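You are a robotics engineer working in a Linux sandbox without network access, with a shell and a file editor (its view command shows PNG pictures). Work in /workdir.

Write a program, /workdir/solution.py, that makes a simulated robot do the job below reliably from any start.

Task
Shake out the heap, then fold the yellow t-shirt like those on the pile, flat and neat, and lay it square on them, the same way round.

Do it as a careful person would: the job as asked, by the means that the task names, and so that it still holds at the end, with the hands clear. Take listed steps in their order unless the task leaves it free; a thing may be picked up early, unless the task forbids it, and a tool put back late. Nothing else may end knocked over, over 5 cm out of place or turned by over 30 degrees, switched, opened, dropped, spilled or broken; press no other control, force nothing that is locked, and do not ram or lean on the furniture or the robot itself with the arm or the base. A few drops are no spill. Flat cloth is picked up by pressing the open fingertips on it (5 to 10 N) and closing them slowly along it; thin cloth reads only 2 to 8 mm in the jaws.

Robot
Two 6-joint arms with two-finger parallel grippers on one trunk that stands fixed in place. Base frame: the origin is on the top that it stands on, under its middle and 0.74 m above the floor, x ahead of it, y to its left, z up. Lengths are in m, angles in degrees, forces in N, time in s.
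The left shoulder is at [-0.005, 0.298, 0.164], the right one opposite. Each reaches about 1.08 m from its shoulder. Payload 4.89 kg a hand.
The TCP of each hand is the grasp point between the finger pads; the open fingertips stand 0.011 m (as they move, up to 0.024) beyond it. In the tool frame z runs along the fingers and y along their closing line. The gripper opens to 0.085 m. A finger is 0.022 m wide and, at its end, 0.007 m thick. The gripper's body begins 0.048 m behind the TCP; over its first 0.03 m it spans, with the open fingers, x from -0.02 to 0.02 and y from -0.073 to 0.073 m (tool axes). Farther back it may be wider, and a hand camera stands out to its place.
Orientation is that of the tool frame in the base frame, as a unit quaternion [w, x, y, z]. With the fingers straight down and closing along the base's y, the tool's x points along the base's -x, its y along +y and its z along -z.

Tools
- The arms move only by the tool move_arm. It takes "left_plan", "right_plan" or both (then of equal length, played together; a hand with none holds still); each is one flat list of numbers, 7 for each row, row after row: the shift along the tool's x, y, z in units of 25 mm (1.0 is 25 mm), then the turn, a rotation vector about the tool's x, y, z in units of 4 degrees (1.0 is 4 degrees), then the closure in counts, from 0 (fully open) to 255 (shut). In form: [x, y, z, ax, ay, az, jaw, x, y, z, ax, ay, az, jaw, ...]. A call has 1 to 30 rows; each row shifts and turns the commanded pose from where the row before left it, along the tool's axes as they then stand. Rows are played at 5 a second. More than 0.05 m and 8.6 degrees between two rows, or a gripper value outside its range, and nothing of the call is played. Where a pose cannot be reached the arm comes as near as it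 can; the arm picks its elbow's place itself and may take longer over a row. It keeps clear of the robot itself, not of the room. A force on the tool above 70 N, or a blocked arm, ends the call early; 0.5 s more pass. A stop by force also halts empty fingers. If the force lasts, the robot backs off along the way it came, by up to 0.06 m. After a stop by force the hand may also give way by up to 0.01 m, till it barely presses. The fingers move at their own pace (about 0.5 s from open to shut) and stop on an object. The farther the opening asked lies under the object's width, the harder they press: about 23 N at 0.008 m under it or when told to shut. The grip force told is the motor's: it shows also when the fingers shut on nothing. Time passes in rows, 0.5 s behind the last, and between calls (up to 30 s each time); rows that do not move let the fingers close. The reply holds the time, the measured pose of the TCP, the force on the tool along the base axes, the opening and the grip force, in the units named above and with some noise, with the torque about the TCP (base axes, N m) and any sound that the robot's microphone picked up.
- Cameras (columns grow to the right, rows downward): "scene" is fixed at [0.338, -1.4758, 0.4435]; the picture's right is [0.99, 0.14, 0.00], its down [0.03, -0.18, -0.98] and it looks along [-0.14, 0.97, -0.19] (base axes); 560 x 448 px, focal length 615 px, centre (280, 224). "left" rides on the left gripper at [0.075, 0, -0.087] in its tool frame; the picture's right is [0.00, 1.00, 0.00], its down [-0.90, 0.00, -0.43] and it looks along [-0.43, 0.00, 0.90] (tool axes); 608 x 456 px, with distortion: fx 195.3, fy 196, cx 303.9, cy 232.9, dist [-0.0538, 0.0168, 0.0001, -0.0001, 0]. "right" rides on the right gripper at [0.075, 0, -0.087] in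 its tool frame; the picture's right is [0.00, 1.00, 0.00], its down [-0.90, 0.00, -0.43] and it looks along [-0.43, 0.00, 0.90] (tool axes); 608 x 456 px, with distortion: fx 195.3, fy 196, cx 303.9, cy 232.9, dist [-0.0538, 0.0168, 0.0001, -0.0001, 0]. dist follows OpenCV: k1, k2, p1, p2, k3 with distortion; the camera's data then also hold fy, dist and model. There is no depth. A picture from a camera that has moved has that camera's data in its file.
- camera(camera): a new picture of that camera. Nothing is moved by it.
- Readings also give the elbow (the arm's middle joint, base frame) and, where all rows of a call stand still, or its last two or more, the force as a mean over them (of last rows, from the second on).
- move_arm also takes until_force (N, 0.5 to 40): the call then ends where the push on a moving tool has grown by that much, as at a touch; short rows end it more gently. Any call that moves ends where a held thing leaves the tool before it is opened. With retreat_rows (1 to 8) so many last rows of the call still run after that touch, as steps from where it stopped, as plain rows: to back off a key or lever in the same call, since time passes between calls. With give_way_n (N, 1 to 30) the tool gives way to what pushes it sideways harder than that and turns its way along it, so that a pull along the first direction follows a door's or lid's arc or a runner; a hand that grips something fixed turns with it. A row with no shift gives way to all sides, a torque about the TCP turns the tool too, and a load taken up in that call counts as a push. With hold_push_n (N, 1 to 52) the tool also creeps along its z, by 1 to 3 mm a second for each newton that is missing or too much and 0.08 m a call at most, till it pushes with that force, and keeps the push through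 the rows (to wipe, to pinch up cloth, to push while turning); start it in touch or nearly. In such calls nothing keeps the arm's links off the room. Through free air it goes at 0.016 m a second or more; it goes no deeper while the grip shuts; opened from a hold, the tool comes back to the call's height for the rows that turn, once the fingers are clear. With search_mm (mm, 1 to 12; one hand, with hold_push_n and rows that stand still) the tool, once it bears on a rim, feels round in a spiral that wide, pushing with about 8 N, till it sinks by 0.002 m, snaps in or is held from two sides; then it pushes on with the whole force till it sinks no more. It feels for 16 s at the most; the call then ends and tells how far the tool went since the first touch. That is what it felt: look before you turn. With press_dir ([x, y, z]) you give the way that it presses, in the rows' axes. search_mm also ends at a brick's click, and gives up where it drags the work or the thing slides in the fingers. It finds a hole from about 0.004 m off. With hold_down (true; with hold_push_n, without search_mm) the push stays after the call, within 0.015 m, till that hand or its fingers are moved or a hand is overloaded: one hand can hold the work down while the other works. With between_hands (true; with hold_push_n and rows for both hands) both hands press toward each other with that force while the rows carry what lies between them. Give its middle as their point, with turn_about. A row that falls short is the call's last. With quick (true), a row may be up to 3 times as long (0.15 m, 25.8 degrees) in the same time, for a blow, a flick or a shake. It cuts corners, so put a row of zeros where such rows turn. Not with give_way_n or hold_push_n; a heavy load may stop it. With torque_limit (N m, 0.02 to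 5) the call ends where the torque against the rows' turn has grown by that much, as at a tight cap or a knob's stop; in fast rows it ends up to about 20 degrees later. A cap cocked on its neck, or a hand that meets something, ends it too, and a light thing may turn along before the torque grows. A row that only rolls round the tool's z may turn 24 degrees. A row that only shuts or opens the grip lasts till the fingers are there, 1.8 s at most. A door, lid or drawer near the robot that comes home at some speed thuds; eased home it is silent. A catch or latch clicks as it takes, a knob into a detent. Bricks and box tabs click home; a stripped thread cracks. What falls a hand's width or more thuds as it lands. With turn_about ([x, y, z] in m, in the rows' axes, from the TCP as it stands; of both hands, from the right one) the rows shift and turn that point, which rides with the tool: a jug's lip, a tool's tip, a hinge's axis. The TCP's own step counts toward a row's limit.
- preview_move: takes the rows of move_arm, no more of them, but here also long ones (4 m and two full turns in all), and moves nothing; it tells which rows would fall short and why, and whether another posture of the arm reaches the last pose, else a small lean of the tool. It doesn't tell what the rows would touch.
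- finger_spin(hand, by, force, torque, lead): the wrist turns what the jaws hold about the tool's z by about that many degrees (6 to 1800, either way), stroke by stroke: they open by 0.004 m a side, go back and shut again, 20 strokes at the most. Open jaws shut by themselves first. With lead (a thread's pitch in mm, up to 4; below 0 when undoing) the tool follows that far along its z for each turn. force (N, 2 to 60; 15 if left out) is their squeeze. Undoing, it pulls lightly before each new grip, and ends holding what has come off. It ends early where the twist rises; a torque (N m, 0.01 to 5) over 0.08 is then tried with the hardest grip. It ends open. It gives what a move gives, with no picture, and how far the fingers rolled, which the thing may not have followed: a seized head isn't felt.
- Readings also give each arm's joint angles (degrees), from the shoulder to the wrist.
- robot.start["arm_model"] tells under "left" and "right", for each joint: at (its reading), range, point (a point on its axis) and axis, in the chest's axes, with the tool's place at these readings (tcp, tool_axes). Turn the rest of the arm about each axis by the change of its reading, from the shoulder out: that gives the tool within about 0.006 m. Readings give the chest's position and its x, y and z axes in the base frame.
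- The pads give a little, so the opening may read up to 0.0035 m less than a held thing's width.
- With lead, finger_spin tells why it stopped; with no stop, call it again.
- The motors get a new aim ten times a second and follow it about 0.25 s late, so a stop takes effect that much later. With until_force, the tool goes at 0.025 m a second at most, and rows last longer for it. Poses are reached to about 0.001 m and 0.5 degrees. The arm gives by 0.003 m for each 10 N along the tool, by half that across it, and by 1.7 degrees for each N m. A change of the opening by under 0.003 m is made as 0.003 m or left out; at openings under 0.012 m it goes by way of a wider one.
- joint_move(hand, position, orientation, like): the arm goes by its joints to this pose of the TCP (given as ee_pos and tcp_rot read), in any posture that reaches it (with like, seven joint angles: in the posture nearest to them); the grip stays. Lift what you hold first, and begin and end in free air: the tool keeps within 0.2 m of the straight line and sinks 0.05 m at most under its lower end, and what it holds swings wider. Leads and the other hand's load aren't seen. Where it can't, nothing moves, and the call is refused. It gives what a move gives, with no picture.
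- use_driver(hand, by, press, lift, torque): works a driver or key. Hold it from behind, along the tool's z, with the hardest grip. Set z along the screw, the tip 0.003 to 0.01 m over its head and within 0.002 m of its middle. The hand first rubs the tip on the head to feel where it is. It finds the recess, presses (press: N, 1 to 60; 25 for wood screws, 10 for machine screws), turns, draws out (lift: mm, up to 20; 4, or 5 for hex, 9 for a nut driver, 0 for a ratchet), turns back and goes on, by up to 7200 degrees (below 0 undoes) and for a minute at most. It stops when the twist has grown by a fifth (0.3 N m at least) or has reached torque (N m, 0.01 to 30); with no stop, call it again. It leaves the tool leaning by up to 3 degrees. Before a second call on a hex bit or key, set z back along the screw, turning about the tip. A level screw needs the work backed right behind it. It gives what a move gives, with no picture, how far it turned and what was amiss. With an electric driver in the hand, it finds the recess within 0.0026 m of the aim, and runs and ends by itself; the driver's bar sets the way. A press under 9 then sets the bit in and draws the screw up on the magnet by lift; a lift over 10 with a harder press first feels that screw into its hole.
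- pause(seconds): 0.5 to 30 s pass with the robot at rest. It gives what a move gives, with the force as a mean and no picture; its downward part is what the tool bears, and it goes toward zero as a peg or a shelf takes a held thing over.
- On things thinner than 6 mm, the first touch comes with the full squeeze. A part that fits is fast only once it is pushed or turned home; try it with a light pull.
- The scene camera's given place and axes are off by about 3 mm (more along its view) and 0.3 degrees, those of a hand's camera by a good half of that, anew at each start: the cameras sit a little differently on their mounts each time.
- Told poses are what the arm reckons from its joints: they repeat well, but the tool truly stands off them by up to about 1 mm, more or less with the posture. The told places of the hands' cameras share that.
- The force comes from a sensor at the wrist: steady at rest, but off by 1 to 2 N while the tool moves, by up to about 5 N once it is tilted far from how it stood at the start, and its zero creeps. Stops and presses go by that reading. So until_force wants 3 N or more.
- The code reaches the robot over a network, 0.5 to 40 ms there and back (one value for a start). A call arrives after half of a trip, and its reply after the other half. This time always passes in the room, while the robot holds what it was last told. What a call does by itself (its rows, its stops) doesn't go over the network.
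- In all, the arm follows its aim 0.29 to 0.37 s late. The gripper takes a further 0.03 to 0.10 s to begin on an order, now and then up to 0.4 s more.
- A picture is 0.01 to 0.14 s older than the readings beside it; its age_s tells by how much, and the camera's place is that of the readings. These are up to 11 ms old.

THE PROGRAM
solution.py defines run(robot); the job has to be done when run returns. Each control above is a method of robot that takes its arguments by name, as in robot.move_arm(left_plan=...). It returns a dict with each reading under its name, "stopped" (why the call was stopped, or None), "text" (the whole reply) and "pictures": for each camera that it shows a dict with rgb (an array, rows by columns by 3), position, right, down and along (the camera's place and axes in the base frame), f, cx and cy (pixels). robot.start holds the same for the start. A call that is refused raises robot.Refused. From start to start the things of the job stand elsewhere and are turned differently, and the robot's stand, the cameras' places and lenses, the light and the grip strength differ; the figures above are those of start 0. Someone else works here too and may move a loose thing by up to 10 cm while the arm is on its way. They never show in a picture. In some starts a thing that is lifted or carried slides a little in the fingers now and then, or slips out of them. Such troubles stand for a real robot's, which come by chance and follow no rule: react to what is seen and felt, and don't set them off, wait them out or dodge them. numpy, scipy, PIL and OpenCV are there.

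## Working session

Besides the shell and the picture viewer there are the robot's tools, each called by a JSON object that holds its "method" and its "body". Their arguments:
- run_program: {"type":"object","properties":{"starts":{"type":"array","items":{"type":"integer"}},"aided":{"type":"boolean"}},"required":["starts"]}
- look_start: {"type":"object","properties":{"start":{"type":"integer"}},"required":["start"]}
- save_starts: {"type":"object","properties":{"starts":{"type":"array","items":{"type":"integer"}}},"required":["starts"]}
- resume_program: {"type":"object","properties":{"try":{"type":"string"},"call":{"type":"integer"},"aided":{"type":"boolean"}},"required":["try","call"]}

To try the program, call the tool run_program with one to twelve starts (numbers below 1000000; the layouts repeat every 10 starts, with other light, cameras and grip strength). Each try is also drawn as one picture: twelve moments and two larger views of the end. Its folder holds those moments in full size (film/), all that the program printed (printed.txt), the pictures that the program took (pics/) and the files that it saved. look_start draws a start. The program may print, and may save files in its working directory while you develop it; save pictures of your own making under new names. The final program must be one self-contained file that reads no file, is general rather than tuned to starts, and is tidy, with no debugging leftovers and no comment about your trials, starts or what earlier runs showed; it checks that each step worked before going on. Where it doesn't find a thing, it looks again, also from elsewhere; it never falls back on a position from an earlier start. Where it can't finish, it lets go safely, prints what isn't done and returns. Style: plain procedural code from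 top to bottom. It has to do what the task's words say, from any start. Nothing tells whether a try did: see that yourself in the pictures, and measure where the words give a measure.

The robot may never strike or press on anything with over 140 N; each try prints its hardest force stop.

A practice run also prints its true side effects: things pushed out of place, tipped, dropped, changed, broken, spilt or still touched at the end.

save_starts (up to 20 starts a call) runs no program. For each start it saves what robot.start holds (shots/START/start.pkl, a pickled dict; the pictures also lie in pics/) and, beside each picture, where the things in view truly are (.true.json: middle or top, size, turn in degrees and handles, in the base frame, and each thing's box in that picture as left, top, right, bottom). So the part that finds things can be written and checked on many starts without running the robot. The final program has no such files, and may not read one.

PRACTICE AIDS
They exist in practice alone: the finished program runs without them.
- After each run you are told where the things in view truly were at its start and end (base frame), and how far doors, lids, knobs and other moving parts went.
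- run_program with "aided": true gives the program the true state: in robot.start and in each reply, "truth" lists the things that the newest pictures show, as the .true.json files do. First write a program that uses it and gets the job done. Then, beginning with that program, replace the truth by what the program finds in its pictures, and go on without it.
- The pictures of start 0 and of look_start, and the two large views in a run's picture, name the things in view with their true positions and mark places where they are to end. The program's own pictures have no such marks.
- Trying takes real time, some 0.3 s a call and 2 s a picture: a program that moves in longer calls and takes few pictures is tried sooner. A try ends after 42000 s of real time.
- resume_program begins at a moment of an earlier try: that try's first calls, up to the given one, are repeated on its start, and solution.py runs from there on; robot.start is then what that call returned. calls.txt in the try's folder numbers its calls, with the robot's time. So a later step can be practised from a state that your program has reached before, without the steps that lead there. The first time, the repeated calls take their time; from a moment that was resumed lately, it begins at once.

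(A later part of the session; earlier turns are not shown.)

```bash
cd /workdir/dev; cat parts/d_see.py
```

```text
# ---------------------------------------------------------------- seeing

def project(picture, points):
    ray = points - picture["position"]
    depth = np.maximum(ray @ picture["along"], 1e-3)
    x, y = ray @ picture["right"] / depth, ray @ picture["down"] / depth
    square = np.minimum(x * x + y * y, 6)
    bend = 1 + picture["dist"][0] * square + picture["dist"][1] * square ** 2
    return ((x * bend * picture["f"] + picture["cx"]).astype(np.float32),
            (y * bend * picture["fy"] + picture["cy"]).astype(np.float32))


def morph(mask, operation, radius):
    kernel = cv2.getStructuringElement(cv2.MORPH_ELLIPSE, (2 * round(radius / CELL) + 1,) * 2)
    return cv2.morphologyEx(mask.astype(np.uint8), operation, kernel) > 0


def cells(points):
    return (points - GRID[0, 0]) / CELL


def signed_distance(mask):
    """For each cell, how far it lies outside of the mask (m); negative inside."""
    outside = cv2.distanceTransform((~mask).astype(np.uint8), cv2.DIST_L2, 5)
    inside = cv2.distanceTransform(mask.astype(np.uint8), cv2.DIST_L2, 5)
    return CELL * np.where(mask, 0.5 - inside, outside - 0.5)


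def sample(field, points):
    return ndimage.map_coordinates(field, cells(points).T, order=1, mode="nearest")


def filled(polygon):
    corners = np.round(16 * cells(polygon)[:, ::-1]).astype(np.int32)
    return cv2.fillPoly(np.zeros(GRID.shape[:2], np.uint8), [corners], 1, shift=4) > 0


def top_view(picture, height):
    """The picture laid on the table's grid at this height, sorted into colours."""
    column, row = project(picture, np.dstack([GRID, np.full(GRID.shape[:2], height)]))
    rows, columns = picture["rgb"].shape[:2]
    seen = (column > 1) & (column < columns - 2) & (row > 1) & (row < rows - 2)
    rgb = cv2.remap(picture["rgb"], column, row, cv2.INTER_LINEAR).astype(np.float32)
    rgb = cv2.GaussianBlur(rgb, (0, 0), 0.6) + 4
    table = seen & (rgb.max(2) < 1.35 * rgb.min(2)) & (rgb.sum(2) > 150)
    if table.sum() < 100:
        raise Trouble("the camera does not see the table")
    red, green, blue = np.moveaxis(rgb / np.median(rgb[table], 0), 2, 0)
    warm = seen & (red > 1.6 * blue) & (red > 0.3)
    red_band = morph(warm & (green < 0.58 * red), cv2.MORPH_OPEN, 0.004)
    blue_band = seen & (blue > 1.22 * red) & (green < 1.38 * red) & (blue > 0.4) & (signed_distance(red_band) < 0.07)
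    blue_band = morph(blue_band, cv2.MORPH_OPEN, 0.004)
    stripes = morph(red_band | blue_band, cv2.MORPH_CLOSE, 0.026)
    cloth = ndimage.binary_fill_holes(morph(warm | stripes, cv2.MORPH_CLOSE, 0.006))
    return {"cloth": morph(cloth, cv2.MORPH_OPEN, 0.004), "red": red_band, "blue": blue_band, "seen": seen,
            "dark": morph(red + green + blue < 1.15, cv2.MORPH_DILATE, 0.004),
            "eye": np.array(picture["position"]), "height": height}


def patches(view, without=False):
    """The separate pieces of cloth in a view, the largest first."""
    labels, count = ndimage.label(morph(view["cloth"] & ~np.bool_(without), cv2.MORPH_OPEN, 0.004))
    found = []
    for label in range(1, count + 1):
        mask = labels == label
        if mask.sum() * CELL ** 2 < 0.006:
            continue
        contour = max(cv2.findContours(mask.astype(np.uint8), cv2.RETR_EXTERNAL, cv2.CHAIN_APPROX_NONE)[0], key=len)
        found.append({"points": GRID[mask], "outline": GRID[contour[::4, 0, 1], contour[::4, 0, 0]],
                      "distance": signed_distance(mask), "red": GRID[mask & view["red"]], "blue": GRID[mask & view["blue"]],
                      "centre": GRID[mask].mean(0), "area": mask.sum() * CELL ** 2,
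                      "whole": view["seen"][morph(mask, cv2.MORPH_DILATE, 0.004)].all()})
    return sorted(found, key=lambda patch: -patch["area"])


def measure(patch, rough):
    """A patch as a box that is headed roughly this way: where its ends are, its size and how ragged it is."""
    points, direction, middle = patch["points"], rough, patch["centre"]
    for _ in range(3):
        along, across = (points - middle) @ heading(direction), (points - middle) @ heading(direction + 90)
        stations = np.linspace(along.min() + 0.025, along.max() - 0.04, 14)
        slices = [across[np.abs(along - station) < 0.004] for station in stations]
        low, high = np.array([s.min(initial=1) for s in slices]), np.array([s.max(initial=-1) for s in slices])
        slope, offset = stats.theilslopes((low + high) / 2, stations)[:2]
        middle = middle + offset * heading(direction + 90)
        direction += np.degrees(np.arctan(slope))
    width = np.median(high - low) + CELL / 2
    back = np.median([along[np.abs(across - lane * width) < 0.004].min(initial=0) for lane in (-0.3, -0.15, 0, 0.15, 0.3)])
    front = np.mean([along[across * side > 0].max(initial=0) for side in (1, -1)])
    return {"heading": direction, "back": middle + back * heading(direction), "length": front - back, "width": width,
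            "centre": middle + (back + front) / 2 * heading(direction),
            "ragged": max(np.abs(across).max() - width / 2, back - along.min()),
            "fill": patch["area"] / (width * (front - back))}


def corners(box):
    along, across = heading(box["heading"]) * box["length"] / 2, heading(box["heading"] + 90) * box["width"] / 2
    return box["centre"] + np.array([along + across, along - across, -along - across, across - along])


def print_pose(patch, rough):
    """The middle of the print's red band, and the heading square to the band that is nearest to this one."""
    axis = bearing(np.linalg.eigh(np.cov(patch["red"].T))[1][:, 0])
    return patch["red"].mean(0), nearest_way(axis, rough)


def as_packet(patch):
    """A folded shirt's box, headed toward its collar, or None if the patch is no folded shirt."""
    if len(patch["red"]) * CELL ** 2 < 0.0012:
        return None
    red = patch["red"].mean(0)
    middle, axis = print_pose(patch, bearing(red - patch["blue"].mean(0) if len(patch["blue"]) > 50 else patch["centre"] - red))
    box = measure(patch, wrap(axis))
    box["print"] = middle, wrap(axis)
    squarish = 0.9 < box["length"] / box["width"] < 1.7
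    return box if patch["whole"] and squarish and box["fill"] > 0.85 and box["ragged"] < 0.03 else None


def pile_shadow(view):
    """The cells of a view that the pile covers."""
    foot = corners(state["pile"])
    eye = view["eye"]
    top = eye[:2] + (foot - eye[:2]) * (eye[2] - view["height"]) / (eye[2] - PILE_TOP)
    hull = cv2.convexHull(np.vstack([foot, top]).astype(np.float32))[:, 0]
    return morph(filled(hull), cv2.MORPH_DILATE, 0.012)


def place(pose, points):
    """Where points of the pattern lie for a pose (x, y, collar's heading, then perhaps a fold line)."""
    points = np.array(points, float)
    if len(pose) > 3:
        normal = heading(pose[3])
        points = points - 2 * np.maximum(points @ normal - pose[4], 0)[..., None] * normal
    return pose[:2] + points @ np.array([heading(pose[2] - 90), -heading(pose[2])])


def misfit(pose, patch):
    """Distances from the patch's outline to the pattern's, and of the pattern's beyond the patch."""
    points = (patch["outline"] - pose[:2]) @ np.array([heading(pose[2] - 90), -heading(pose[2])]).T
    distance = sample(state["pattern"], points + PATTERN_ORIGIN)
    if len(pose) > 3:
        normal = heading(pose[3])
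        beyond = points @ normal - pose[4]
        mirrored = sample(state["pattern"], points - 2 * beyond[:, None] * normal + PATTERN_ORIGIN)
        distance = np.maximum(np.minimum(distance, mirrored), beyond)
    return np.concatenate([distance + CELL / 2, np.maximum(sample(patch["distance"], place(pose, state["rim"])), 0)])


def settle(pose, gaps):
    """The nearest pose at which these gaps are least, and their root mean square there."""
    scale = np.array([0.01, 0.01, 3, 3, 0.01])[:len(pose)]
    shift = optimize.least_squares(lambda s: gaps(pose + (s - 50) * scale), np.full(len(pose), 50.0),
                                   diff_step=1e-3, loss="soft_l1", f_scale=0.004, max_nfev=25).x
    pose = pose + (shift - 50) * scale
    return pose, np.sqrt(np.mean(gaps(pose) ** 2))


def refine(pose, patch):
    return settle(pose, lambda trial: misfit(trial, patch))


def recognise(patch, folds):
    """Fit the pattern to a patch, starting from each of these fold lines; an empty one stands for none."""
    fits = []
    for fold in folds:
        guesses = []
        for direction in range(0, 360, 15):
            pose = np.array([0, 0, direction, *fold], float)
            pose[:2] = patch["centre"] - place(pose, state["rim"]).mean(0)
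            guesses.append(pose)
        guesses.sort(key=lambda guess: np.abs(misfit(guess, patch)).sum())
        fits += [refine(guess, patch) for guess in guesses[:3]]
    return min(fits, key=lambda fit: fit[1])


def find_hem(patch):
    """The pattern's pose if an end of the patch is the straight hem with its two square corners, else None."""
    rim = state["rim"][state["rim"][:, 1] > HEM[1] - 0.065]

    def gaps(pose):
        return sample(patch["distance"], place(pose, rim))

    guesses = []
    for direction in range(0, 360, 4):
        along, across = patch["outline"] @ heading(direction), patch["outline"] @ heading(direction + 90)
        end = across[along < along.min() + 0.04]
        top = (along.min() + HEM[1]) * heading(direction) + (end.min() + end.max()) / 2 * heading(direction + 90)
        guesses.append(np.append(top, direction))
    fits = [settle(guess, gaps) for guess in sorted(guesses, key=lambda guess: np.abs(gaps(guess)).sum())[:4]]
    pose, error = min(fits, key=lambda fit: fit[1])
    return pose if error < 0.0048 else None


def tip_near(patch, point, outward):
    """The point of the outline near this one that stands out farthest."""
    offsets = patch["outline"] - point
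    return patch["outline"][np.argmax(offsets @ outward - 8 * dot(offsets, offsets))]


def draw_pattern():
    half = np.array([(0.0, 0.016), (0.03, 0.012), NECK, SHOULDER, SLEEVE, CUFF, ARMPIT, HEM])
    polygon = np.vstack([half, half[:0:-1] * [-1, 1]])
    state["pattern"] = signed_distance(filled(polygon + PATTERN_ORIGIN))
    state["rim"] = np.vstack([np.linspace(a, b, int(np.linalg.norm(b - a) / 0.015) + 1, endpoint=False)
                              for a, b in zip(polygon, np.roll(polygon, -1, 0))])
```

```bash
cd /workdir/dev; cat parts/e_steps.py
```

```text
# ---------------------------------------------------------------- looking for things

def photo(hand):
    return state["robot"].camera(camera=HANDS[hand])["pictures"][HANDS[hand]]


def look(spot, height=0.41):
    """Bring a free hand's camera over a spot of the table and take a picture."""
    hand = 1 if state["holding"][0] else 0
    x = np.clip(spot[0] - 0.02, 0.22, 0.42)
    roll = max(0.0, 4 + np.degrees(np.arctan2(x - spot[0], height + 0.1)))
    pose = pose_at((x + 0.075 - 0.002 * roll, np.clip(spot[1], -0.25, 0.3 if x > 0.3 else 0.15)), height, 0, 0, roll, 0.085)
    travel(choose([{hand: [pose]}], [VIEW], either_way=False)[1][0])
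    return photo(hand)


def find_pile():
    """Look for the pile, where it was last seen and then elsewhere; returns the picture that shows it."""
    spots = [state["pile"]["centre"]] if "pile" in state else []
    for spot in spots + [(0.13, 0.15), (0.13, -0.15), (0.42, 0.2), (0.42, -0.2)]:
        for _ in range(2):
            picture = look(spot, 0.33)
            boxes = [box for box in map(as_packet, patches(top_view(picture, PILE_TOP - 0.004))) if box]
            if not boxes:
                break
            box = min(boxes, key=lambda box: np.linalg.norm(box["centre"] - spot))
            if np.linalg.norm(box["centre"] - spot) < 0.08:
                state["pile"] = box
                return picture
            spot = box["centre"]
    raise Trouble("the pile is not to be seen")


def shirt_in(picture, height=0.004):
    view = top_view(picture, height)
    return next(iter(patches(view, pile_shadow(view))), None)


def find_shirt(spot, height=0.004):
    """Look at the shirt from right above it, beginning at this spot."""
    others = [(0.42, -0.15), (0.15, -0.2), (0.42, 0.3), (0.15, 0.2)]
    for _ in range(6):
        shirt = shirt_in(look(spot), height)
        if shirt and shirt["whole"] and np.linalg.norm(shirt["centre"] - spot) < 0.14:
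            return shirt
        if shirt:
            spot = shirt["centre"]
        elif others:
            spot = others.pop(0)
    raise Trouble("the shirt is not to be seen")


def still_there(shirt, hand, height):
    """Whether the cloth under a hovering hand lies as it did in the last look."""
    view = top_view(photo(hand), height + 0.006)
    near = view["seen"] & ~view["dark"] & (np.linalg.norm(GRID - state["poses"][hand, :2], axis=-1) < 0.06)
    inside, outside = near & (shirt["distance"] < -0.008), near & (shirt["distance"] > 0.03)
    return (inside & ~view["cloth"]).sum() + (outside & view["cloth"]).sum() < 0.35 * near.sum() + 1


def take(shirt, options, freedom, thick=False):
    """Pinch the shirt where the best option begins; returns its hands and the key poses that follow."""
    option, keys = choose(options, freedom)
    hands = [hand for hand in sorted(option) if not state["holding"][hand]]
    hover = keys[0].copy()
    hover[hands, 2] += 0.13 if thick else 0.08
    travel(hover)
    if not still_there(shirt, hands[0], keys[0, hands[0], 2]):
        raise Trouble("the shirt is no longer where it was seen")
    pinch(keys[0], hands, thick)
    keys[1:, sorted(option), 6] = 0
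    return sorted(option), keys[1:]


# ---------------------------------------------------------------- shaking out

def end_grip(shirt, end):
    """A point just inside an end of the shirt, and the heading from the end to it."""
    inward = unit(shirt["points"][np.linalg.norm(shirt["points"] - end, axis=1) < 0.06].mean(0) - end)
    return end + 0.02 * inward, bearing(inward)


def far_ends(shirt, origin):
    """Ends of the shirt that lie apart from each other, those farthest from the origin first."""
    outline, ends = shirt["outline"], []
    for point in outline[np.argsort(-np.linalg.norm(outline - origin, axis=1))]:
        if all(np.linalg.norm(point - end) > 0.06 for end in ends):
            ends.append(point)
    return ends[:8]


def third_corner(shirt):
    """If the shirt lies doubled between two far ends, the corner that stands off from that line."""
    first = far_ends(shirt, shirt["centre"])[0]
    span = far_ends(shirt, first)[0] - first
    off = np.abs((shirt["outline"] - first) @ heading(bearing(span) + 90))
    return [shirt["outline"][off.argmax()]] if np.linalg.norm(span) > 0.4 and off.max() > 0.1 else []


def trailing_stroke(hand):
    """From high up, down and across the table, so that what hangs from the hand comes to lie behind it."""
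    side = SIDE[hand]
    return [pose_at((0.45, -0.15 * side), 0.565, -90 * side, 0, -50),
            pose_at((0.45, 0.1 * side), 0.3, -90 * side, 0, -20),
            pose_at((0.45, 0.4 * side), 0.025, -90 * side, 0, -10)]


def draw_out(shirt, choices, thick=False):
    """Lift the shirt by one end, shake it and lay it out at full length.  The hand keeps its hold."""
    options = []
    for hand, end in choices:
        point, inward = end_grip(shirt, end)
        turn = nearest_way(inward, -70 * SIDE[hand])
        options.append({hand: [pose_at(point, 0, turn, gap=0.06), pose_at(point, 0.15, turn)] + trailing_stroke(hand)})
    hands, keys = take(shirt, options, [(0, 0, 0, 15, 0, 6), LOOSE, LOOSE, LOOSE, SET_DOWN], thick)
    lift_and_shake(keys[:2], hands)
    follow(keys[2:], step=0.06, quick=True)
    return hands[0]


def lay_down(keys, onward):
    """Lift the shirt with both hands, draw it taut, shake it and lay it down along the keys."""
    width, held = spacing(keys[2]), spacing(state["poses"])
    lifting = spaced(keys[:3], min(held, width))
    if held < width - 0.012:
        follow(lifting, step=0.07, quick=True)
        if follow(keys[2:3], until_force=3):
            width = spacing(state["poses"]) - 0.012
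        lifting = spaced(keys[2:3], width)
    lift_and_shake(lifting, [0, 1])
    follow(spaced(keys[3:], width), step=0.04)
    let_go([0, 1], onward)


def spread_between_ends(shirt, end):
    """With one end held, take the other and lay the shirt down doubled along that line."""
    point, inward = end_grip(shirt, end)
    option = {}
    for hand, side in enumerate(SIDE):
        start = state["poses"][hand]
        if not state["holding"][hand]:
            start = pose_at(point, 0, nearest_way(inward, -90 * side), gap=0.06)
        turn = -90 * side - 10
        path = [((0.42, 0.0), 0.32, -15), ((0.29, -0.04), 0.43, -20), ((0.24, -0.04), 0.33, -20),
                ((0.4, -0.08), 0.17, -15), ((0.545, -0.11), 0.02, -10)]
        option[hand] = [start, pose_at(start, 0.12, start[3])] + [
            pose_at(middle + 0.265 * side * heading(80), z, turn, 0, roll) for middle, z, roll in path]
    lay_down(take(shirt, [option], [(0, 0, 0, 15, 0, 6)] + [CARRY] * 5 + [SET_DOWN])[1], None)


def shake_out(shirt, choices):
    """Hang the shirt by an end, then by its lowest end, and so on, till it is held across its longest span."""
    state["lays"] = []
    for lift in range(3):
        holder = draw_out(shirt, choices, thick=lift == 0 and shirt["area"] < 0.06)
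        held = state["poses"][holder, :2].copy()
        shirt = find_shirt((0.45, 0.15 * SIDE[holder]))
        ends = far_ends(shirt, held)
        if np.linalg.norm(ends[0] - held) > LONG_SPAN or lift == 2:
            return spread_between_ends(shirt, ends[0])
        let_go([holder])
        choices = [(1 - holder, end) for end in ends[:2]]


def side_grips(shirt, pose, side):
    """Where the inner finger goes at the sleeve's tip and the hem's corner of a side, with the ways out and up."""
    grips, marks = [], np.array([SLEEVE, HEM]) * [side, 1]
    for mark, slant, rise in zip(marks, (0, -1), (-0.003, 0.017)):
        tip, inner, lower = place(pose, mark + [(0, 0), (-0.002 * side, 0), (0, 0.002)])
        outward, upward = unit(tip - inner), unit(tip - lower)
        if at_fold(pose, mark):
            tip = tip_near(shirt, tip, unit(tip - shirt["centre"]))
            way = end_grip(shirt, tip)[1]
            up = nearest_way(way + 90, bearing(np.subtract(*place(pose, marks))))
            grips.append((tip + min(BITE, 0.028) * heading(way), -heading(way), heading(up)))
        else:
            tip = tip_near(shirt, tip, unit(outward + slant * upward))
            grips.append((tip - BITE * outward + rise * upward, outward, upward))
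    return grips


def spreading_place():
    """The pose in which the shirt is to be spread, clear of the pile."""
    pose, pile = SPREAD_POSE.copy(), signed_distance(filled(corners(state["pile"])))
    while pose[1] > 0.02 and sample(pile, place(pose, state["rim"])).min() < 0.015:
        pose[1] -= 0.01
    return pose


def lay_sideways(shirt, pose, side):
    """Hang the shirt by the sleeve and hem of one side and lay it down flat where it is to be folded."""
    goal = spreading_place()
    ends = np.array([(SLEEVE[0] - BITE, SLEEVE[1] + 0.003), (HEM[0] - BITE, HEM[1] - 0.017)])
    paths = ([(0.36, 0.38), (0.48, 0.53), (0.48, 0.47), (0.35, 0.37), (0.21, 0.25), (0.07, 0.1), (0, LAY_HEIGHT)],
             [(0.27, 0.31), (0.35, 0.445), (0.35, 0.385), (0.31, 0.29), (0.195, 0.19), (0.065, 0.075), (0, LAY_HEIGHT)])
    option = {}
    for hand, (inner, outward, upward) in enumerate(side_grips(shirt, pose, side)):
        turn = goal[2] - 180 + wrap(bearing(upward) - goal[2])
        option[hand] = [pose_at(inner + GAP / 2 * outward, 0, turn, gap=GAP), pose_at(inner - 0.02 * outward, 0.1, turn)]
        for (behind, z), lean in zip(paths[hand], (0, 0, 0, 0, -10, -12, -10)):
            option[hand].append(pose_at(place(goal, ends[hand] - [behind, 0]), z, goal[2] - 180, lean))
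    lay_down(take(shirt, [option], [ON_CLOTH] + [CARRY] * 7 + [SET_DOWN])[1], goal[2] - 90)
    state["lays"].append("side")


def lay_by_hem(shirt, pose, face_up):
    """Hang the shirt by its hem and lay it on its front.  A drape the other way first sets the sleeves trailing."""
    goal, upward = spreading_place(), heading(pose[2])
    grips = []
    for side in SIDE:
        outward = side * heading(pose[2] - 90)
        corner = tip_near(shirt, place(pose, [(side * HEM[0], HEM[1])])[0], unit(outward - upward))
        grips.append(corner - 0.017 * outward + (BITE - GAP / 2) * upward)
    path = [(0.5, DRAPE, 0.47), (0.75, DRAPE, 0.46), (1, DRAPE, 0.42), (1, 0, 0.42 - DRAPE), (1, -0.03, 0.44), (1, -0.03, 0.4),
            (1, 0.06, 0.31), (1, 0.18, 0.21), (1, 0.33, 0.088), (1, HEM[1] - BITE, LAY_HEIGHT)]
    route = [(share, place(goal, [(0, down)])[0], z) for share, down, z in path]
    route.insert(0, (0.25, (np.mean(grips, 0) + route[0][1]) / 2, 0.32))
    options = []
    for order in (-1, 1) if face_up else (1, -1):
        starts = grips[::order]
        first = 90 + wrap(pose[2] - 90 * order - 90)
        last = goal[2] + 90 * order * (1 if face_up else -1)
        option = {}
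        for hand, (start, side) in enumerate(zip(starts, SIDE)):
            option[hand] = [pose_at(start, 0, first, gap=GAP), pose_at(start + 0.03 * upward, 0.1, first)]
            for share, middle, z in route:
                turn = first + share * (last - first)
                option[hand].append(pose_at(middle + side * (HEM[0] - 0.017) * heading(turn), z, turn))
        options.append(option)
    lay_down(take(shirt, options, [ON_CLOTH] + [CARRY] * 11 + [SET_DOWN])[1], goal[2] + 180)
    state["lays"].append("hem")


def at_fold(pose, corner):
    """Whether the shirt is doubled along a line through this corner of the pattern."""
    return len(pose) > 3 and abs(corner @ heading(pose[3]) - pose[4]) < 0.035


def lies_free(pose, corner):
    """Whether no other part of a doubled shirt lies over or under this corner of the pattern."""
    point = corner - [np.sign(corner[0]) * BITE, 0]
    other = point - 2 * (point @ heading(pose[3]) - pose[4]) * heading(pose[3])
    return at_fold(pose, corner) or sample(state["pattern"], other[None] + PATTERN_ORIGIN)[0] > 0.01


def shows(shirt, pose, corner):
    """Whether the outline reaches out to this corner of the pattern."""
    return sample(shirt["distance"], place(pose, [corner]))[0] < 0.06


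def is_flat(shirt, pose):
    """Whether the outline is the pattern's.  The sleeves end up inside, so each further lay asks less of them."""
    gaps = sample(shirt["distance"], place(pose, state["rim"]))
    body = np.abs(state["rim"][:, 0]) <= ARMPIT[0]
    return (np.sqrt(np.mean(gaps[body] ** 2)) < 0.005 and gaps[body].max() < 0.02
            and gaps[~body].max() < 0.03 + 0.015 * state["lays"].count("hem"))


def ways_to_lay(shirt, pose, error, face_up):
    """The lays that the shirt's outline allows, the most promising first, and the free corners."""
    tips = [np.array(corner) * [side, 1] for corner in (SLEEVE, HEM) for side in (1, -1)]
    if error < (0.035 if state["lays"] else 0.016):
        free = [shows(shirt, pose, tip) for tip in tips]
    else:
        pose, error = recognise(shirt, FOLD_LINES)
        free = [error < 0.0115 and lies_free(pose, tip) for tip in tips]
    sides = [side for i, side in enumerate((1, -1)) if free[i] and free[i + 2]]
    ways = [(lay_sideways, pose, side) for side in (sides[::-1] if face_up else sides)]
    hem = find_hem(shirt)
    if hem is not None:
        ways.insert(len(ways) if state["lays"][-1:] == ["hem"] and not face_up else 0, (lay_by_hem, hem, face_up))
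    return ways, [tip_near(shirt, tip, unit(tip - shirt["centre"])) for tip in place(pose, tips)[free]]


def next_spreading_step(shirt):
    """Do what brings the shirt nearer to lying flat on its front; returns its pose once it does."""
    pose, error = recognise(shirt, [()])
    goal = spreading_place()
    face_up = len(shirt["red"]) * CELL ** 2 > 0.0008
    placed = np.linalg.norm(pose[:2] - goal[:2]) < 0.07 and abs(wrap(pose[2] - goal[2])) < 15
    if placed and not face_up and is_flat(shirt, pose):
        return pose
    ways, ends = ways_to_lay(shirt, pose, error, face_up)
    for lay, *how in ways if len(state["lays"]) < 6 else []:
        try:
            return lay(shirt, *how)
        except OutOfReach:
            pass
    ends += third_corner(shirt) + far_ends(shirt, shirt["centre"])
    choices = [(hand, end) for end in ends for hand in (0, 1)]
    first = state["setbacks"] % len(choices)
    shake_out(shirt, choices[first:] + choices[:first])


# ---------------------------------------------------------------- folding

def fold_over(shirt, starts, ends, rise, lean, height, orders):
    """Pinch the shirt at two points and carry them over in an arc to two others."""
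    way = unit((ends - starts).sum(0))
    phases = np.linspace(0, 1, 6)
    strokes = []
    for start, end in zip(starts, ends):
        start = start - GAP / 2 * way
        strokes.append([pose_at(start + (end - start) * (1 - np.cos(np.pi * t)) / 2,
                                rise * np.linalg.norm(end - start) / 2 * np.sin(np.pi * t) + height * t,
                                bearing(way) - 90, -lean * np.clip(1.7 * t - 0.7, 0, 1), gap=GAP) for t in phases])
    options = [dict(zip(order, strokes)) for order in orders]
    follow(take(shirt, options, [ON_CLOTH] + [CARRY] * 4 + [SET_DOWN])[1], step=0.03)
    let_go([0, 1], bearing(way))


def fold_side(shirt, pose, side):
    """Fold a sleeve and its side over the back; returns the shirt and its pose afterwards."""
    starts = np.array([grip[0] for grip in side_grips(shirt, pose, side)])
    outward = side * heading(pose[2] - 90)
    beyond = (starts - pose[:2]) @ outward - state["pile"]["width"] / 2
    fold_over(shirt, starts, starts - (2 * beyond[:, None] - SIDE_ALLOWANCE) * outward, 0.8, 40, 0.014, [(0, 1)])
    return find_shirt(shirt["centre"], 0.006)


def fold_in_half(shirt, strip):
    """Fold the collar down to the hem, so that the front comes up."""
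    upward, across = heading(strip["heading"]), heading(strip["heading"] + 90)
    lanes = strip["back"] + np.outer([1, -1], across) * (strip["width"] / 2 - 0.02)
    depth = BITE + 0.011
    landing = strip["length"] - 2 * state["pile"]["length"] - HALF_ALLOWANCE + depth
    fold_over(shirt, lanes + (strip["length"] - depth) * upward, lanes + landing * upward, 0.7, 32, 0.022, [(0, 1), (1, 0)])
    return find_shirt(strip["back"] + 0.1 * upward, 0.012)


def fold(shirt, pose):
    """Fold the flat shirt like those on the pile, checking each fold."""
    pile = state["pile"]
    shirt = fold_side(shirt, pose, -1)
    pose, error = refine(np.append(pose, [180, pile["width"] / 2]), shirt)
    check(error < 0.012 and abs(pose[4] - pile["width"] / 2) < 0.03, "the first side did not fold over cleanly")
    shirt = fold_side(shirt, pose[:3], 1)
    strip = measure(shirt, pose[2])
    check(abs(strip["width"] - pile["width"]) < 0.02 and strip["ragged"] < 0.018, "the second side did not fold over cleanly")
    return fold_in_half(shirt, strip)


def neat_packet(shirt):
    """The shirt's box if it lies folded to the size of the pile, else None."""
    packet = as_packet(shirt)
    if packet and packet["ragged"] < 0.018 and all(abs(packet[k] - state["pile"][k]) < 0.025 for k in ("width", "length")):
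        return packet


# ---------------------------------------------------------------- stacking

def draw_onto_pile(patch, packet, approach):
    """Pinch the folded edge near its corners, and draw it by way of the approach over the pile to its back edge.

    The approach is a list of (middle of the edge, the collar's heading, height), the first of them on the shirt.
    """
    pile = state["pile"]
    onward = heading(pile["heading"])
    end = pile["centre"] + (PACKET_LEAD - packet["length"] / 2) * onward
    route = approach + [(end + short * onward, pile["heading"], PILE_TOP + above)
                        for short, above in ((0.2, 0.035), (0.11, 0.03), (0.04, 0.024), (0, 0.012))]
    leans = [0] + [15] * (len(route) - 4) + [10, 0, 0]
    freedom = [(0, 0, 0, 3, 3, 3)] + [(0, 0, 0, 8, 20, 20)] * (len(route) - 1)

    def stroke(lane):
        return [pose_at(middle + lane * heading(way + 90), z, way + 90, -lean, gap=PACKET_GAP)
                for (middle, way, z), lean in zip(route, leans)]

    try:
        hands, keys = take(patch, [{0: stroke(left), 1: stroke(right)} for left, right in PACKET_LANES], freedom, thick=True)
    except OutOfReach:
        hands, keys = take(patch, [{1: stroke(0.0)}], freedom, thick=True)
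    follow(keys, step=0.035)
    let_go(hands, pile["heading"] + 180 if PACKET_STROKE else None, PACKET_STROKE)


def round_to_pile(packet):
    """The way on which the shirt follows its folded edge like a trailer, round to the pile's front."""
    pile = state["pile"]
    first, last = -heading(packet["heading"]), -heading(pile["heading"])
    start = packet["back"] - TRAIL * first
    end = pile["back"] - (pile["length"] + 0.03 + TRAIL) * last
    reach = np.linalg.norm(end - start)
    curve = interpolate.CubicHermiteSpline([0, 1], [start, end], [0.7 * reach * first, 1.3 * reach * last])
    phases = np.linspace(0, 1, 10)
    ways = np.degrees(np.unwrap([np.radians(bearing(-way)) for way in curve(phases, 1)]))
    points = curve(phases) + (TRAIL - PACKET_BITE) * unit(curve(phases, 1))
    return list(zip(points, ways, [0] + [0.025] * 7 + [0.035, 0.07]))


def off_the_pile(box):
    """The way on which the shirt is lifted off the pile by its folded edge and laid down before it."""
    pile = state["pile"]
    start, onward = box["back"] + PACKET_BITE * heading(box["heading"]), heading(pile["heading"])
    path = ((0.07, 0.13), (0.2, 0.28), (0.43, 0.29), (0.43, 0.22), (0.33, 0.13), (0.25, 0.08))
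    return [(start, box["heading"], PILE_TOP)] + [(pile["back"] + ahead * onward, pile["heading"], z) for ahead, z in path]


def packet_on_pile(packet):
    """Look at the pile; returns the patch there and the box of the folded shirt on it, found by its print.

    Returns None if much of the shirt lies beside the pile.
    """
    pile = state["pile"]
    picture = look(pile["centre"], 0.35)
    beside = shirt_in(picture)
    if beside and beside["area"] > 0.013:
        return None
    found = [patch for patch in patches(top_view(picture, PILE_TOP + 0.016)) if len(patch["red"]) > 200]
    check(found, "the folded shirt is not to be seen on the pile")
    middle, axis = print_pose(found[0], pile["heading"])
    turn = axis - packet["print"][1]
    box = dict(packet, heading=wrap(packet["heading"] + turn), print=(middle, axis))
    for name in ("centre", "back"):
        offset = packet[name] - packet["print"][0]
        box[name] = middle + offset[0] * heading(turn) + offset[1] * heading(turn + 90)
    return found[0], box


def overhang(box):
    """How far the corners of a box are from those of the pile, along the pile's edges."""
    axes = np.array([heading(state["pile"]["heading"]), heading(state["pile"]["heading"] + 90)])
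    return np.abs((corners(box) - corners(state["pile"])) @ axes.T).max()


def check(good, otherwise):
    if not good:
        raise Trouble(otherwise)
```

```bash
cd /workdir/dev; cat parts/f_run.py; cat parts/z_a.py z_a.py 2>/dev/null; cat parts/z_log.py z_log.py 2>/dev/null; cat build.sh
```

```text
# ---------------------------------------------------------------- the job

def put_down():
    """Lay down whatever the hands still hold, and let go of it."""
    held = [hand for hand in (0, 1) if state["holding"][hand] and has_cloth(hand)]
    state["holding"] = [hand in held for hand in (0, 1)]
    try:
        if held and state["poses"][held, 2].max() > 0.14:
            if len(held) == 2:
                let_go([held.pop()])
            stroke = [state["poses"][held[0]]] + trailing_stroke(held[0])
            keys = choose([{held[0]: stroke}], [FIXED, LOOSE, LOOSE, SET_DOWN])[1]
            travel(keys[0])
            follow(keys[1:])
        elif held:
            low = state["poses"].copy()
            on_pile = signed_distance(filled(corners(state["pile"])))
            low[held, 2] = np.minimum(low[held, 2], 0.03 + PILE_TOP * (sample(on_pile, low[held, :2]) < 0.06))
            follow([low], hands=held)
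    finally:
        if held:
            let_go(held)


def one_round(spot):
    """Look at the shirt and take the job one stage further, noting what is still undone."""
    stacked = state["packet"] and packet_on_pile(state["packet"])
    if stacked:
        patch, box = stacked
        if overhang(box) < SQUARE:
            state["undone"] = None
        else:
            draw_onto_pile(patch, box, off_the_pile(box))
        return
    state["packet"] = None
    shirt = find_shirt(spot)
    packet = neat_packet(shirt)
    if not packet:
        state["undone"] = "the shirt is not spread out, not folded and not on the pile"
        pose = next_spreading_step(shirt)
        if pose is None:
            return
        state["undone"] = "the shirt is not folded neatly and not on the pile"
        shirt = fold(shirt, pose)
        packet = neat_packet(shirt)
        check(packet, "the folded shirt is not neat")
    state["undone"] = "the folded shirt does not lie square on the pile"
    find_pile()
    state["packet"] = packet
    draw_onto_pile(shirt, packet, round_to_pile(packet))


def run(robot):
    begin(robot)
    draw_pattern()
    state["undone"], spot = "the pile was not found", None
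    for _ in range(ROUNDS):
        try:
            put_down()
            if not state["undone"] or state["reply"]["clock"] > PATIENCE:
                break
            if spot is None:
                heap = shirt_in(find_pile(), 0.02)
                spot = heap["centre"] if heap else (0.15, -0.2)
            else:
                spot = (0.41, -0.1)
            one_round(spot)
        except (Trouble, robot.Refused) as trouble:
            print("Going back a step:", trouble)
            state["setbacks"] += 1
    try:
        put_down()
    except (Trouble, robot.Refused) as trouble:
        print("While letting go:", trouble)
    if state["undone"]:
        print("Not done:", state["undone"])


# ================================================================ practice settings (not part of the program)
SPREAD_HOURS, FOLD_HOURS = 3.0, 4.2
def variant(number):
    k = number % 12
    return dict(PACKET_STROKE=[0.0, 0.02][k % 2], PACKET_GAP=[0.06, 0.045][k // 2 % 2])
def check(good, otherwise):
    if not good:
        say('CHECK FAILED', otherwise)
        if hours() < 2.0 or 'side' not in otherwise: raise Trouble(otherwise)
strict_packet = neat_packet
def neat_packet(shirt):
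    packet = strict_packet(shirt)
    if not packet and 'not folded neatly' in state['undone'] and len(shirt['red']) > 200 and shirt['area'] < 0.06:
        middle, axis = print_pose(shirt, -75); packet = measure(shirt, axis); packet['print'] = middle, axis; say('LENIENT PACKET', rounded(packet))
    return packet
strict_off = off_the_pile
def off_the_pile(box):
    if LOG['folded']: raise TimeUp('second correction')
    LOG['folded'] = True; return strict_off(box)


# ================================================================ practice log (not part of the program)
import os, pickle, time
np.set_printoptions(precision=3, suppress=True, linewidth=250)
G = globals(); LOG = dict(n=0, t0=time.time(), where=[], folded=False)
class TimeUp(BaseException): pass
def hours(): return (time.time() - LOG['t0']) / 3600
def say(*a): print('%6.1f %5.0f #%-3d' % (state['reply']['clock'], hours() * 3600, LOG['n']), *a, file=open('trace.txt', 'a'), flush=True)
class Logged:
    def __init__(s, robot): s.r, s.start, s.Refused = robot, robot.start, robot.Refused
    def camera(s, camera, tag=None):
        r = s.r.camera(camera=camera); LOG['n'] += 1; pic = dict(r['pictures'][camera]); tag = tag or (LOG['where'] or ['top'])[-1]
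        pic['png'] = cv2.imencode('.png', pic.pop('rgb')[:, :, ::-1])[1]
        pickle.dump(dict(pic=pic, truth=r.get('truth'), clock=state['reply']['clock'], poses=state['poses'].copy(), where=list(LOG['where']), pile=state.get('pile')), open('log_%03d_%s_%s.pkl' % (LOG['n'], tag, camera), 'wb'))
        if tag in ('look', 'end'):
            for t in r.get('truth') or []: say('   truth', {k: v for k, v in t.items() if k != 'corners'})
        return r
    def move_arm(s, **k):
        r = s.r.move_arm(**k); LOG['n'] += 1; state['reply'] = r; w = LOG['where'] or ['top']
        extra = [l for l in r['text'].split('\n') if not l.startswith(('clock', 'left_', 'right_', 'chest', 'head pan')) and 'joints allow' not in l]
        busy = any(state['holding']) or w[-1:] in (['pinch'], ['let_go'])
        if busy or extra: say('   ', '/'.join(w[-2:]), len(k.get('left_plan', k.get('right_plan'))) // 7, *['| %s %s F %s %.4f' % (h[0], r[h + '_ee_pos'], r[h + '_contact_force'], r[h + '_opening']) for h in HANDS if h + '_plan' in k], *extra)
        if busy:
            for c in ['scene'] * (w[-1] != 'pinch') + [h for h in HANDS if h + '_plan' in k]: s.camera(c, 'x-' + w[-1])
        return r
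def traced(name, before=None, after=None):
    f = G[name]
    def g(*a, **k):
        if before: before(*a)
        LOG['where'].append(name)
        try: r = f(*a, **k)
        except Trouble as e:
            say(name, 'TROUBLE', e); raise
        finally: LOG['where'].pop()
        if after: after(r, *a)
        return r
    G[name] = g
def cap(limit, name):
    def before(*a):
        if hours() > limit and not any(state['holding']): raise TimeUp(name)
        say('>>', name, *[np.round(x * 1.0, 3).tolist() for x in a if isinstance(x, (int, np.ndarray))])
    return before
def rounded(box): return {k: np.round(v, 3).tolist() for k, v in box.items() if k != 'print'}
for name in ('look', 'pinch', 'let_go', 'still_there', 'lay_down', 'lift_and_shake', 'travel', 'take'): traced(name)
for name in ('draw_out', 'spread_between_ends', 'lay_sideways', 'lay_by_hem'): traced(name, cap(SPREAD_HOURS, name))
for name in ('fold_over', 'draw_onto_pile'): traced(name, cap(FOLD_HOURS, name))
traced('recognise', None, lambda r, p, f: say('   fit', r[0], '%.1f mm' % (r[1] * 1000), 'red', len(p['red']), 'area %.4f' % p['area']))
traced('find_pile', None, lambda r: say('   pile', rounded(state['pile'])))
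traced('packet_on_pile', None, lambda r, p: say('   on pile', r and (rounded(r[1]), 'overhang %.3f' % overhang(r[1]))))
traced('is_flat', None, lambda r, s, p: say('   flat', r))
traced('find_hem', None, lambda r, s: say('   hem', r))
traced('fold_in_half', lambda s, strip: say('   strip', rounded(strip)))
traced('neat_packet', None, lambda r, s: as_packet(s) and say('   packet', rounded(as_packet(s)), bool(r)))
traced('far_ends', None, lambda r, s, o: say('   span %.3f' % np.linalg.norm(r[0] - o)))
job = run
def run(robot):
    here = os.getcwd(); number = int(here.split('start')[-1]) if 'start' in here else 0
    chosen = variant(number); G.update(chosen); print(chosen); logged = Logged(robot)
    try: job(logged)
    except TimeUp as e: print('TIME UP before', e)
    logged.camera('scene', 'end'); logged.camera('left', 'end'); say('end')
#!/bin/sh
# build.sh [settings]: the program, with the practice log if settings are named
cd /workdir/dev; cat parts/[a-f]_*.py > ../solution.py
[ -n "$1" ] && cat $1 z_log.py >> ../solution.py
wc -l ../solution.py
```

{"method": "run_program", "body": {"starts": [42,43,44,45,46,47,48,49,50,51,52,53], "aided": true}}

```text
start 42: the program ran to its end; ended at 408 s after 370 calls; force stops 0; side effects: none; picture: runs/012_start42/film.png
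truly, at the start (base frame, m): yellow t-shirt middle [0.166, -0.209, 0.03], its own corners (two of the hem, then the upper outer ends) [[0.203, -0.225, 0.001], [0.151, -0.228, 0.001], [0.053, -0.229, 0.001], [0.206, -0.15, 0.001]], the middle of its top edge [0.147, -0.223, 0.046], 20% lying open
truly, at the end (base frame, m): yellow t-shirt middle [0.425, -0.133, 0.009], its own corners (two of the hem, then the upper outer ends) [[0.326, -0.304, 0.002], [0.582, -0.254, 0.009], [0.615, 0.002, 0.012], [0.225, -0.137, 0.001]], the middle of its top edge [0.374, 0.013, 0.002], 68% lying open
{'PACKET_STROKE': 0.0, 'PACKET_GAP': 0.045}
TIME UP before draw_out

start 43: the program ran to its end; ended at 414 s after 364 calls; force stops 0; side effects: none; picture: runs/012_start43/film.png
truly, at the start (base frame, m): yellow t-shirt middle [0.166, -0.209, 0.03], its own corners (two of the hem, then the upper outer ends) [[0.203, -0.225, 0.001], [0.151, -0.228, 0.001], [0.053, -0.229, 0.001], [0.206, -0.15, 0.001]], the middle of its top edge [0.147, -0.223, 0.046], 20% lying open
truly, at the end (base frame, m): yellow t-shirt middle [0.429, -0.08, 0.007], its own corners (two of the hem, then the upper outer ends) [[0.601, -0.276, 0.006], [0.311, -0.282, 0.004], [0.19, -0.023, 0.007], [0.59, 0.094, 0.005]], the middle of its top edge [0.386, -0.046, 0.002], 75% lying open
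{'PACKET_STROKE': 0.02, 'PACKET_GAP': 0.045}
TIME UP before lay_by_hem

start 44: the program ran to its end; ended at 369 s after 331 calls; force stops 0; side effects: none; picture: runs/012_start44/film.png
truly, at the start (base frame, m): yellow t-shirt middle [0.137, -0.201, 0.03], its own corners (two of the hem, then the upper outer ends) [[0.145, -0.272, 0.002], [0.139, -0.217, 0.001], [0.239, -0.165, 0.001], [0.062, -0.261, 0.001]], the middle of its top edge [0.164, -0.114, 0.004], 20% lying open
truly, at the end (base frame, m): yellow t-shirt middle [0.399, -0.086, 0.005], its own corners (two of the hem, then the upper outer ends) [[0.591, -0.266, 0.018], [0.308, -0.326, 0.015], [0.215, -0.008, 0.03], [0.596, 0.076, 0.009]], the middle of its top edge [0.35, 0.106, 0.006], 93% lying open
{'PACKET_STROKE': 0.0, 'PACKET_GAP': 0.06}
Going back a step: the shirt slipped out of the right hand
TIME UP before lay_sideways

start 45: the program ran to its end; ended at 316 s after 280 calls; force stops 0; side effects: none; picture: runs/012_start45/film.png
truly, at the start (base frame, m): yellow t-shirt middle [0.166, -0.209, 0.03], its own corners (two of the hem, then the upper outer ends) [[0.203, -0.225, 0.001], [0.151, -0.228, 0.001], [0.053, -0.229, 0.001], [0.206, -0.15, 0.001]], the middle of its top edge [0.147, -0.223, 0.046], 20% lying open
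truly, at the end (base frame, m): yellow t-shirt middle [0.108, 0.176, 0.034], its own corners (two of the hem, then the upper outer ends) [[0.213, 0.244, 0.012], [0.219, 0.135, 0.01], [0.144, 0.178, 0.014], [0.135, 0.183, 0.008]], the middle of its top edge [0.188, 0.188, 0.008], 30% lying open; folded yellow t-shirt middle [-0.011, 0.145, 0.031], turned -80.0 degrees
{'PACKET_STROKE': 0.02, 'PACKET_GAP': 0.06}
TIME UP before second correction

start 46: the program ran to its end; ended at 348 s after 287 calls; force stops 0; side effects: none; picture: runs/012_start46/film.png
truly, at the start (base frame, m): yellow t-shirt middle [0.137, -0.201, 0.03], its own corners (two of the hem, then the upper outer ends) [[0.145, -0.272, 0.002], [0.139, -0.217, 0.001], [0.239, -0.165, 0.001], [0.062, -0.261, 0.001]], the middle of its top edge [0.164, -0.114, 0.004], 20% lying open
truly, at the end (base frame, m): yellow t-shirt middle [0.123, 0.202, 0.052], its own corners (two of the hem, then the upper outer ends) [[0.235, 0.224, 0.034], [0.223, 0.146, 0.049], [0.139, 0.251, 0.055], [0.135, 0.135, 0.053]], the middle of its top edge [0.219, 0.214, 0.05], 26% lying open; folded yellow t-shirt middle [0.103, 0.205, 0.031], turned -94.0 degrees
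{'PACKET_STROKE': 0.0, 'PACKET_GAP': 0.045}

start 47: the program ran to its end; ended at 403 s after 346 calls; force stops 0; side effects: none; picture: runs/012_start47/film.png
truly, at the start (base frame, m): yellow t-shirt middle [0.137, -0.201, 0.03], its own corners (two of the hem, then the upper outer ends) [[0.145, -0.272, 0.002], [0.139, -0.217, 0.001], [0.239, -0.165, 0.001], [0.062, -0.261, 0.001]], the middle of its top edge [0.164, -0.115, 0.004], 20% lying open
truly, at the end (base frame, m): yellow t-shirt middle [0.408, -0.096, 0.006], its own corners (two of the hem, then the upper outer ends) [[0.583, -0.278, 0.004], [0.311, -0.33, 0.013], [0.161, -0.059, 0.008], [0.614, 0.05, 0.001]], the middle of its top edge [0.363, 0.082, 0.004], 90% lying open
{'PACKET_STROKE': 0.02, 'PACKET_GAP': 0.045}
Going back a step: the second side did not fold over cleanly
TIME UP before lay_by_hem

start 48: the program ran to its end; ended at 358 s after 323 calls; force stops 0; side effects: none; picture: runs/012_start48/film.png
truly, at the start (base frame, m): yellow t-shirt middle [0.137, -0.201, 0.03], its own corners (two of the hem, then the upper outer ends) [[0.145, -0.272, 0.002], [0.139, -0.217, 0.001], [0.239, -0.165, 0.001], [0.062, -0.261, 0.001]], the middle of its top edge [0.164, -0.114, 0.004], 20% lying open
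truly, at the end (base frame, m): yellow t-shirt middle [0.169, 0.184, 0.05], its own corners (two of the hem, then the upper outer ends) [[0.233, 0.201, 0.031], [0.224, 0.143, 0.021], [0.198, 0.096, 0.001], [0.218, 0.291, 0.009]], the middle of its top edge [0.243, 0.134, 0.042], 28% lying open; folded yellow t-shirt middle [0.102, 0.2, 0.031], turned -118.0 degrees; folded yellow t-shirt middle [0.118, 0.198, 0.01], turned -121.0 degrees
{'PACKET_STROKE': 0.0, 'PACKET_GAP': 0.06}
Going back a step: the shirt slipped out of the left hand
TIME UP before second correction

start 49: the program ran to its end; ended at 416 s after 352 calls; force stops 0; side effects: none; picture: runs/012_start49/film.png
truly, at the start (base frame, m): yellow t-shirt middle [0.137, -0.201, 0.03], its own corners (two of the hem, then the upper outer ends) [[0.145, -0.272, 0.002], [0.139, -0.217, 0.001], [0.239, -0.165, 0.001], [0.062, -0.261, 0.001]], the middle of its top edge [0.164, -0.114, 0.004], 20% lying open
truly, at the end (base frame, m): yellow t-shirt middle [0.394, -0.076, 0.005], its own corners (two of the hem, then the upper outer ends) [[0.606, -0.259, 0.002], [0.294, -0.334, 0.005], [0.142, -0.02, 0.014], [0.509, 0.092, 0.021]], the middle of its top edge [0.36, 0.112, 0.004], 93% lying open
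{'PACKET_STROKE': 0.02, 'PACKET_GAP': 0.06}
TIME UP before lay_sideways

start 50: the program ran to its end; ended at 593 s after 504 calls; force stops 0; side effects: none; picture: runs/012_start50/film.png
truly, at the start (base frame, m): yellow t-shirt middle [0.166, -0.209, 0.03], its own corners (two of the hem, then the upper outer ends) [[0.203, -0.225, 0.001], [0.151, -0.228, 0.001], [0.053, -0.229, 0.001], [0.206, -0.15, 0.001]], the middle of its top edge [0.147, -0.223, 0.046], 20% lying open
truly, at the end (base frame, m): yellow t-shirt middle [0.174, 0.196, 0.036], its own corners (two of the hem, then the upper outer ends) [[0.237, 0.214, 0.003], [0.208, 0.18, 0.001], [0.248, 0.141, 0.001], [0.141, 0.25, 0.04]], the middle of its top edge [0.268, 0.191, 0.006], 21% lying open
{'PACKET_STROKE': 0.0, 'PACKET_GAP': 0.045}
Going back a step: the hands cannot get there
TIME UP before draw_out

start 51: the program ran to its end; ended at 289 s after 198 calls; force stops 0; side effects: none; picture: runs/012_start51/film.png
truly, at the start (base frame, m): yellow t-shirt middle [0.166, -0.209, 0.03], its own corners (two of the hem, then the upper outer ends) [[0.203, -0.225, 0.001], [0.151, -0.228, 0.001], [0.053, -0.229, 0.001], [0.206, -0.15, 0.001]], the middle of its top edge [0.147, -0.223, 0.046], 20% lying open
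truly, at the end (base frame, m): yellow t-shirt middle [0.376, -0.087, 0.007], its own corners (two of the hem, then the upper outer ends) [[0.509, -0.273, 0.01], [0.41, -0.305, 0.013], [0.331, 0.025, 0.019], [0.33, -0.017, 0.029]], the middle of its top edge [0.3, 0.088, 0.002], 56% lying open
{'PACKET_STROKE': 0.02, 'PACKET_GAP': 0.045}
Going back a step: the shirt slipped out of the right hand
Going back a step: there is no clear way for the arms
Going back a step: there is no clear way for the arms
Going back a step: there is no clear way for the arms
Going back a step: there is no clear way for the arms
Going back a step: there is no clear way for the arms
Going back a step: there is no clear way for the arms
Going back a step: there is no clear way for the arms
Going back a step: there is no clear way for the arms
Going back a step: there is no clear way for the arms
Going back a step: there is no clear way for the arms
Going back a step: there is no clear way for the arms
Going back a step: there is no clear way for the arms
Going back a step: there is no clear way for the arms
Going back a step: there is no clear way for the arms
Going back a step: there is no clear way for the arms
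Not done: the shirt is not spread out, not folded and not on the pile

start 52: the program ran to its end; ended at 469 s after 408 calls; force stops 0; side effects: none; picture: runs/012_start52/film.png
truly, at the start (base frame, m): yellow t-shirt middle [0.166, -0.209, 0.03], its own corners (two of the hem, then the upper outer ends) [[0.203, -0.225, 0.001], [0.151, -0.228, 0.001], [0.053, -0.229, 0.001], [0.206, -0.15, 0.001]], the middle of its top edge [0.147, -0.223, 0.046], 20% lying open
truly, at the end (base frame, m): yellow t-shirt middle [0.083, 0.193, 0.032], its own corners (two of the hem, then the upper outer ends) [[0.187, 0.261, 0.007], [0.167, 0.132, 0.013], [0.114, 0.189, 0.01], [0.09, 0.237, 0.021]], the middle of its top edge [0.185, 0.178, 0.009], 29% lying open
{'PACKET_STROKE': 0.0, 'PACKET_GAP': 0.06}
Going back a step: the second side did not fold over cleanly
TIME UP before second correction

start 53: the program ran to its end; ended at 367 s after 314 calls; force stops 0; side effects: tee pile was pushed out of place; picture: runs/012_start53/film.png
truly, at the start (base frame, m): yellow t-shirt middle [0.166, -0.209, 0.03], its own corners (two of the hem, then the upper outer ends) [[0.203, -0.225, 0.001], [0.151, -0.228, 0.001], [0.053, -0.229, 0.001], [0.206, -0.15, 0.001]], the middle of its top edge [0.147, -0.223, 0.046], 20% lying open
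truly, at the end (base frame, m): yellow t-shirt middle [0.154, 0.213, 0.037], its own corners (two of the hem, then the upper outer ends) [[0.245, 0.259, 0.002], [0.185, 0.177, 0.001], [0.193, 0.186, 0.025], [0.208, 0.27, 0.018]], the middle of its top edge [0.223, 0.196, 0.015], 23% lying open; folded yellow t-shirt middle [0.035, 0.219, 0.01], turned -118.0 degrees; folded yellow t-shirt middle [-0.005, 0.219, 0.031], turned -113.0 degrees
{'PACKET_STROKE': 0.02, 'PACKET_GAP': 0.06}
TIME UP before second correction
```

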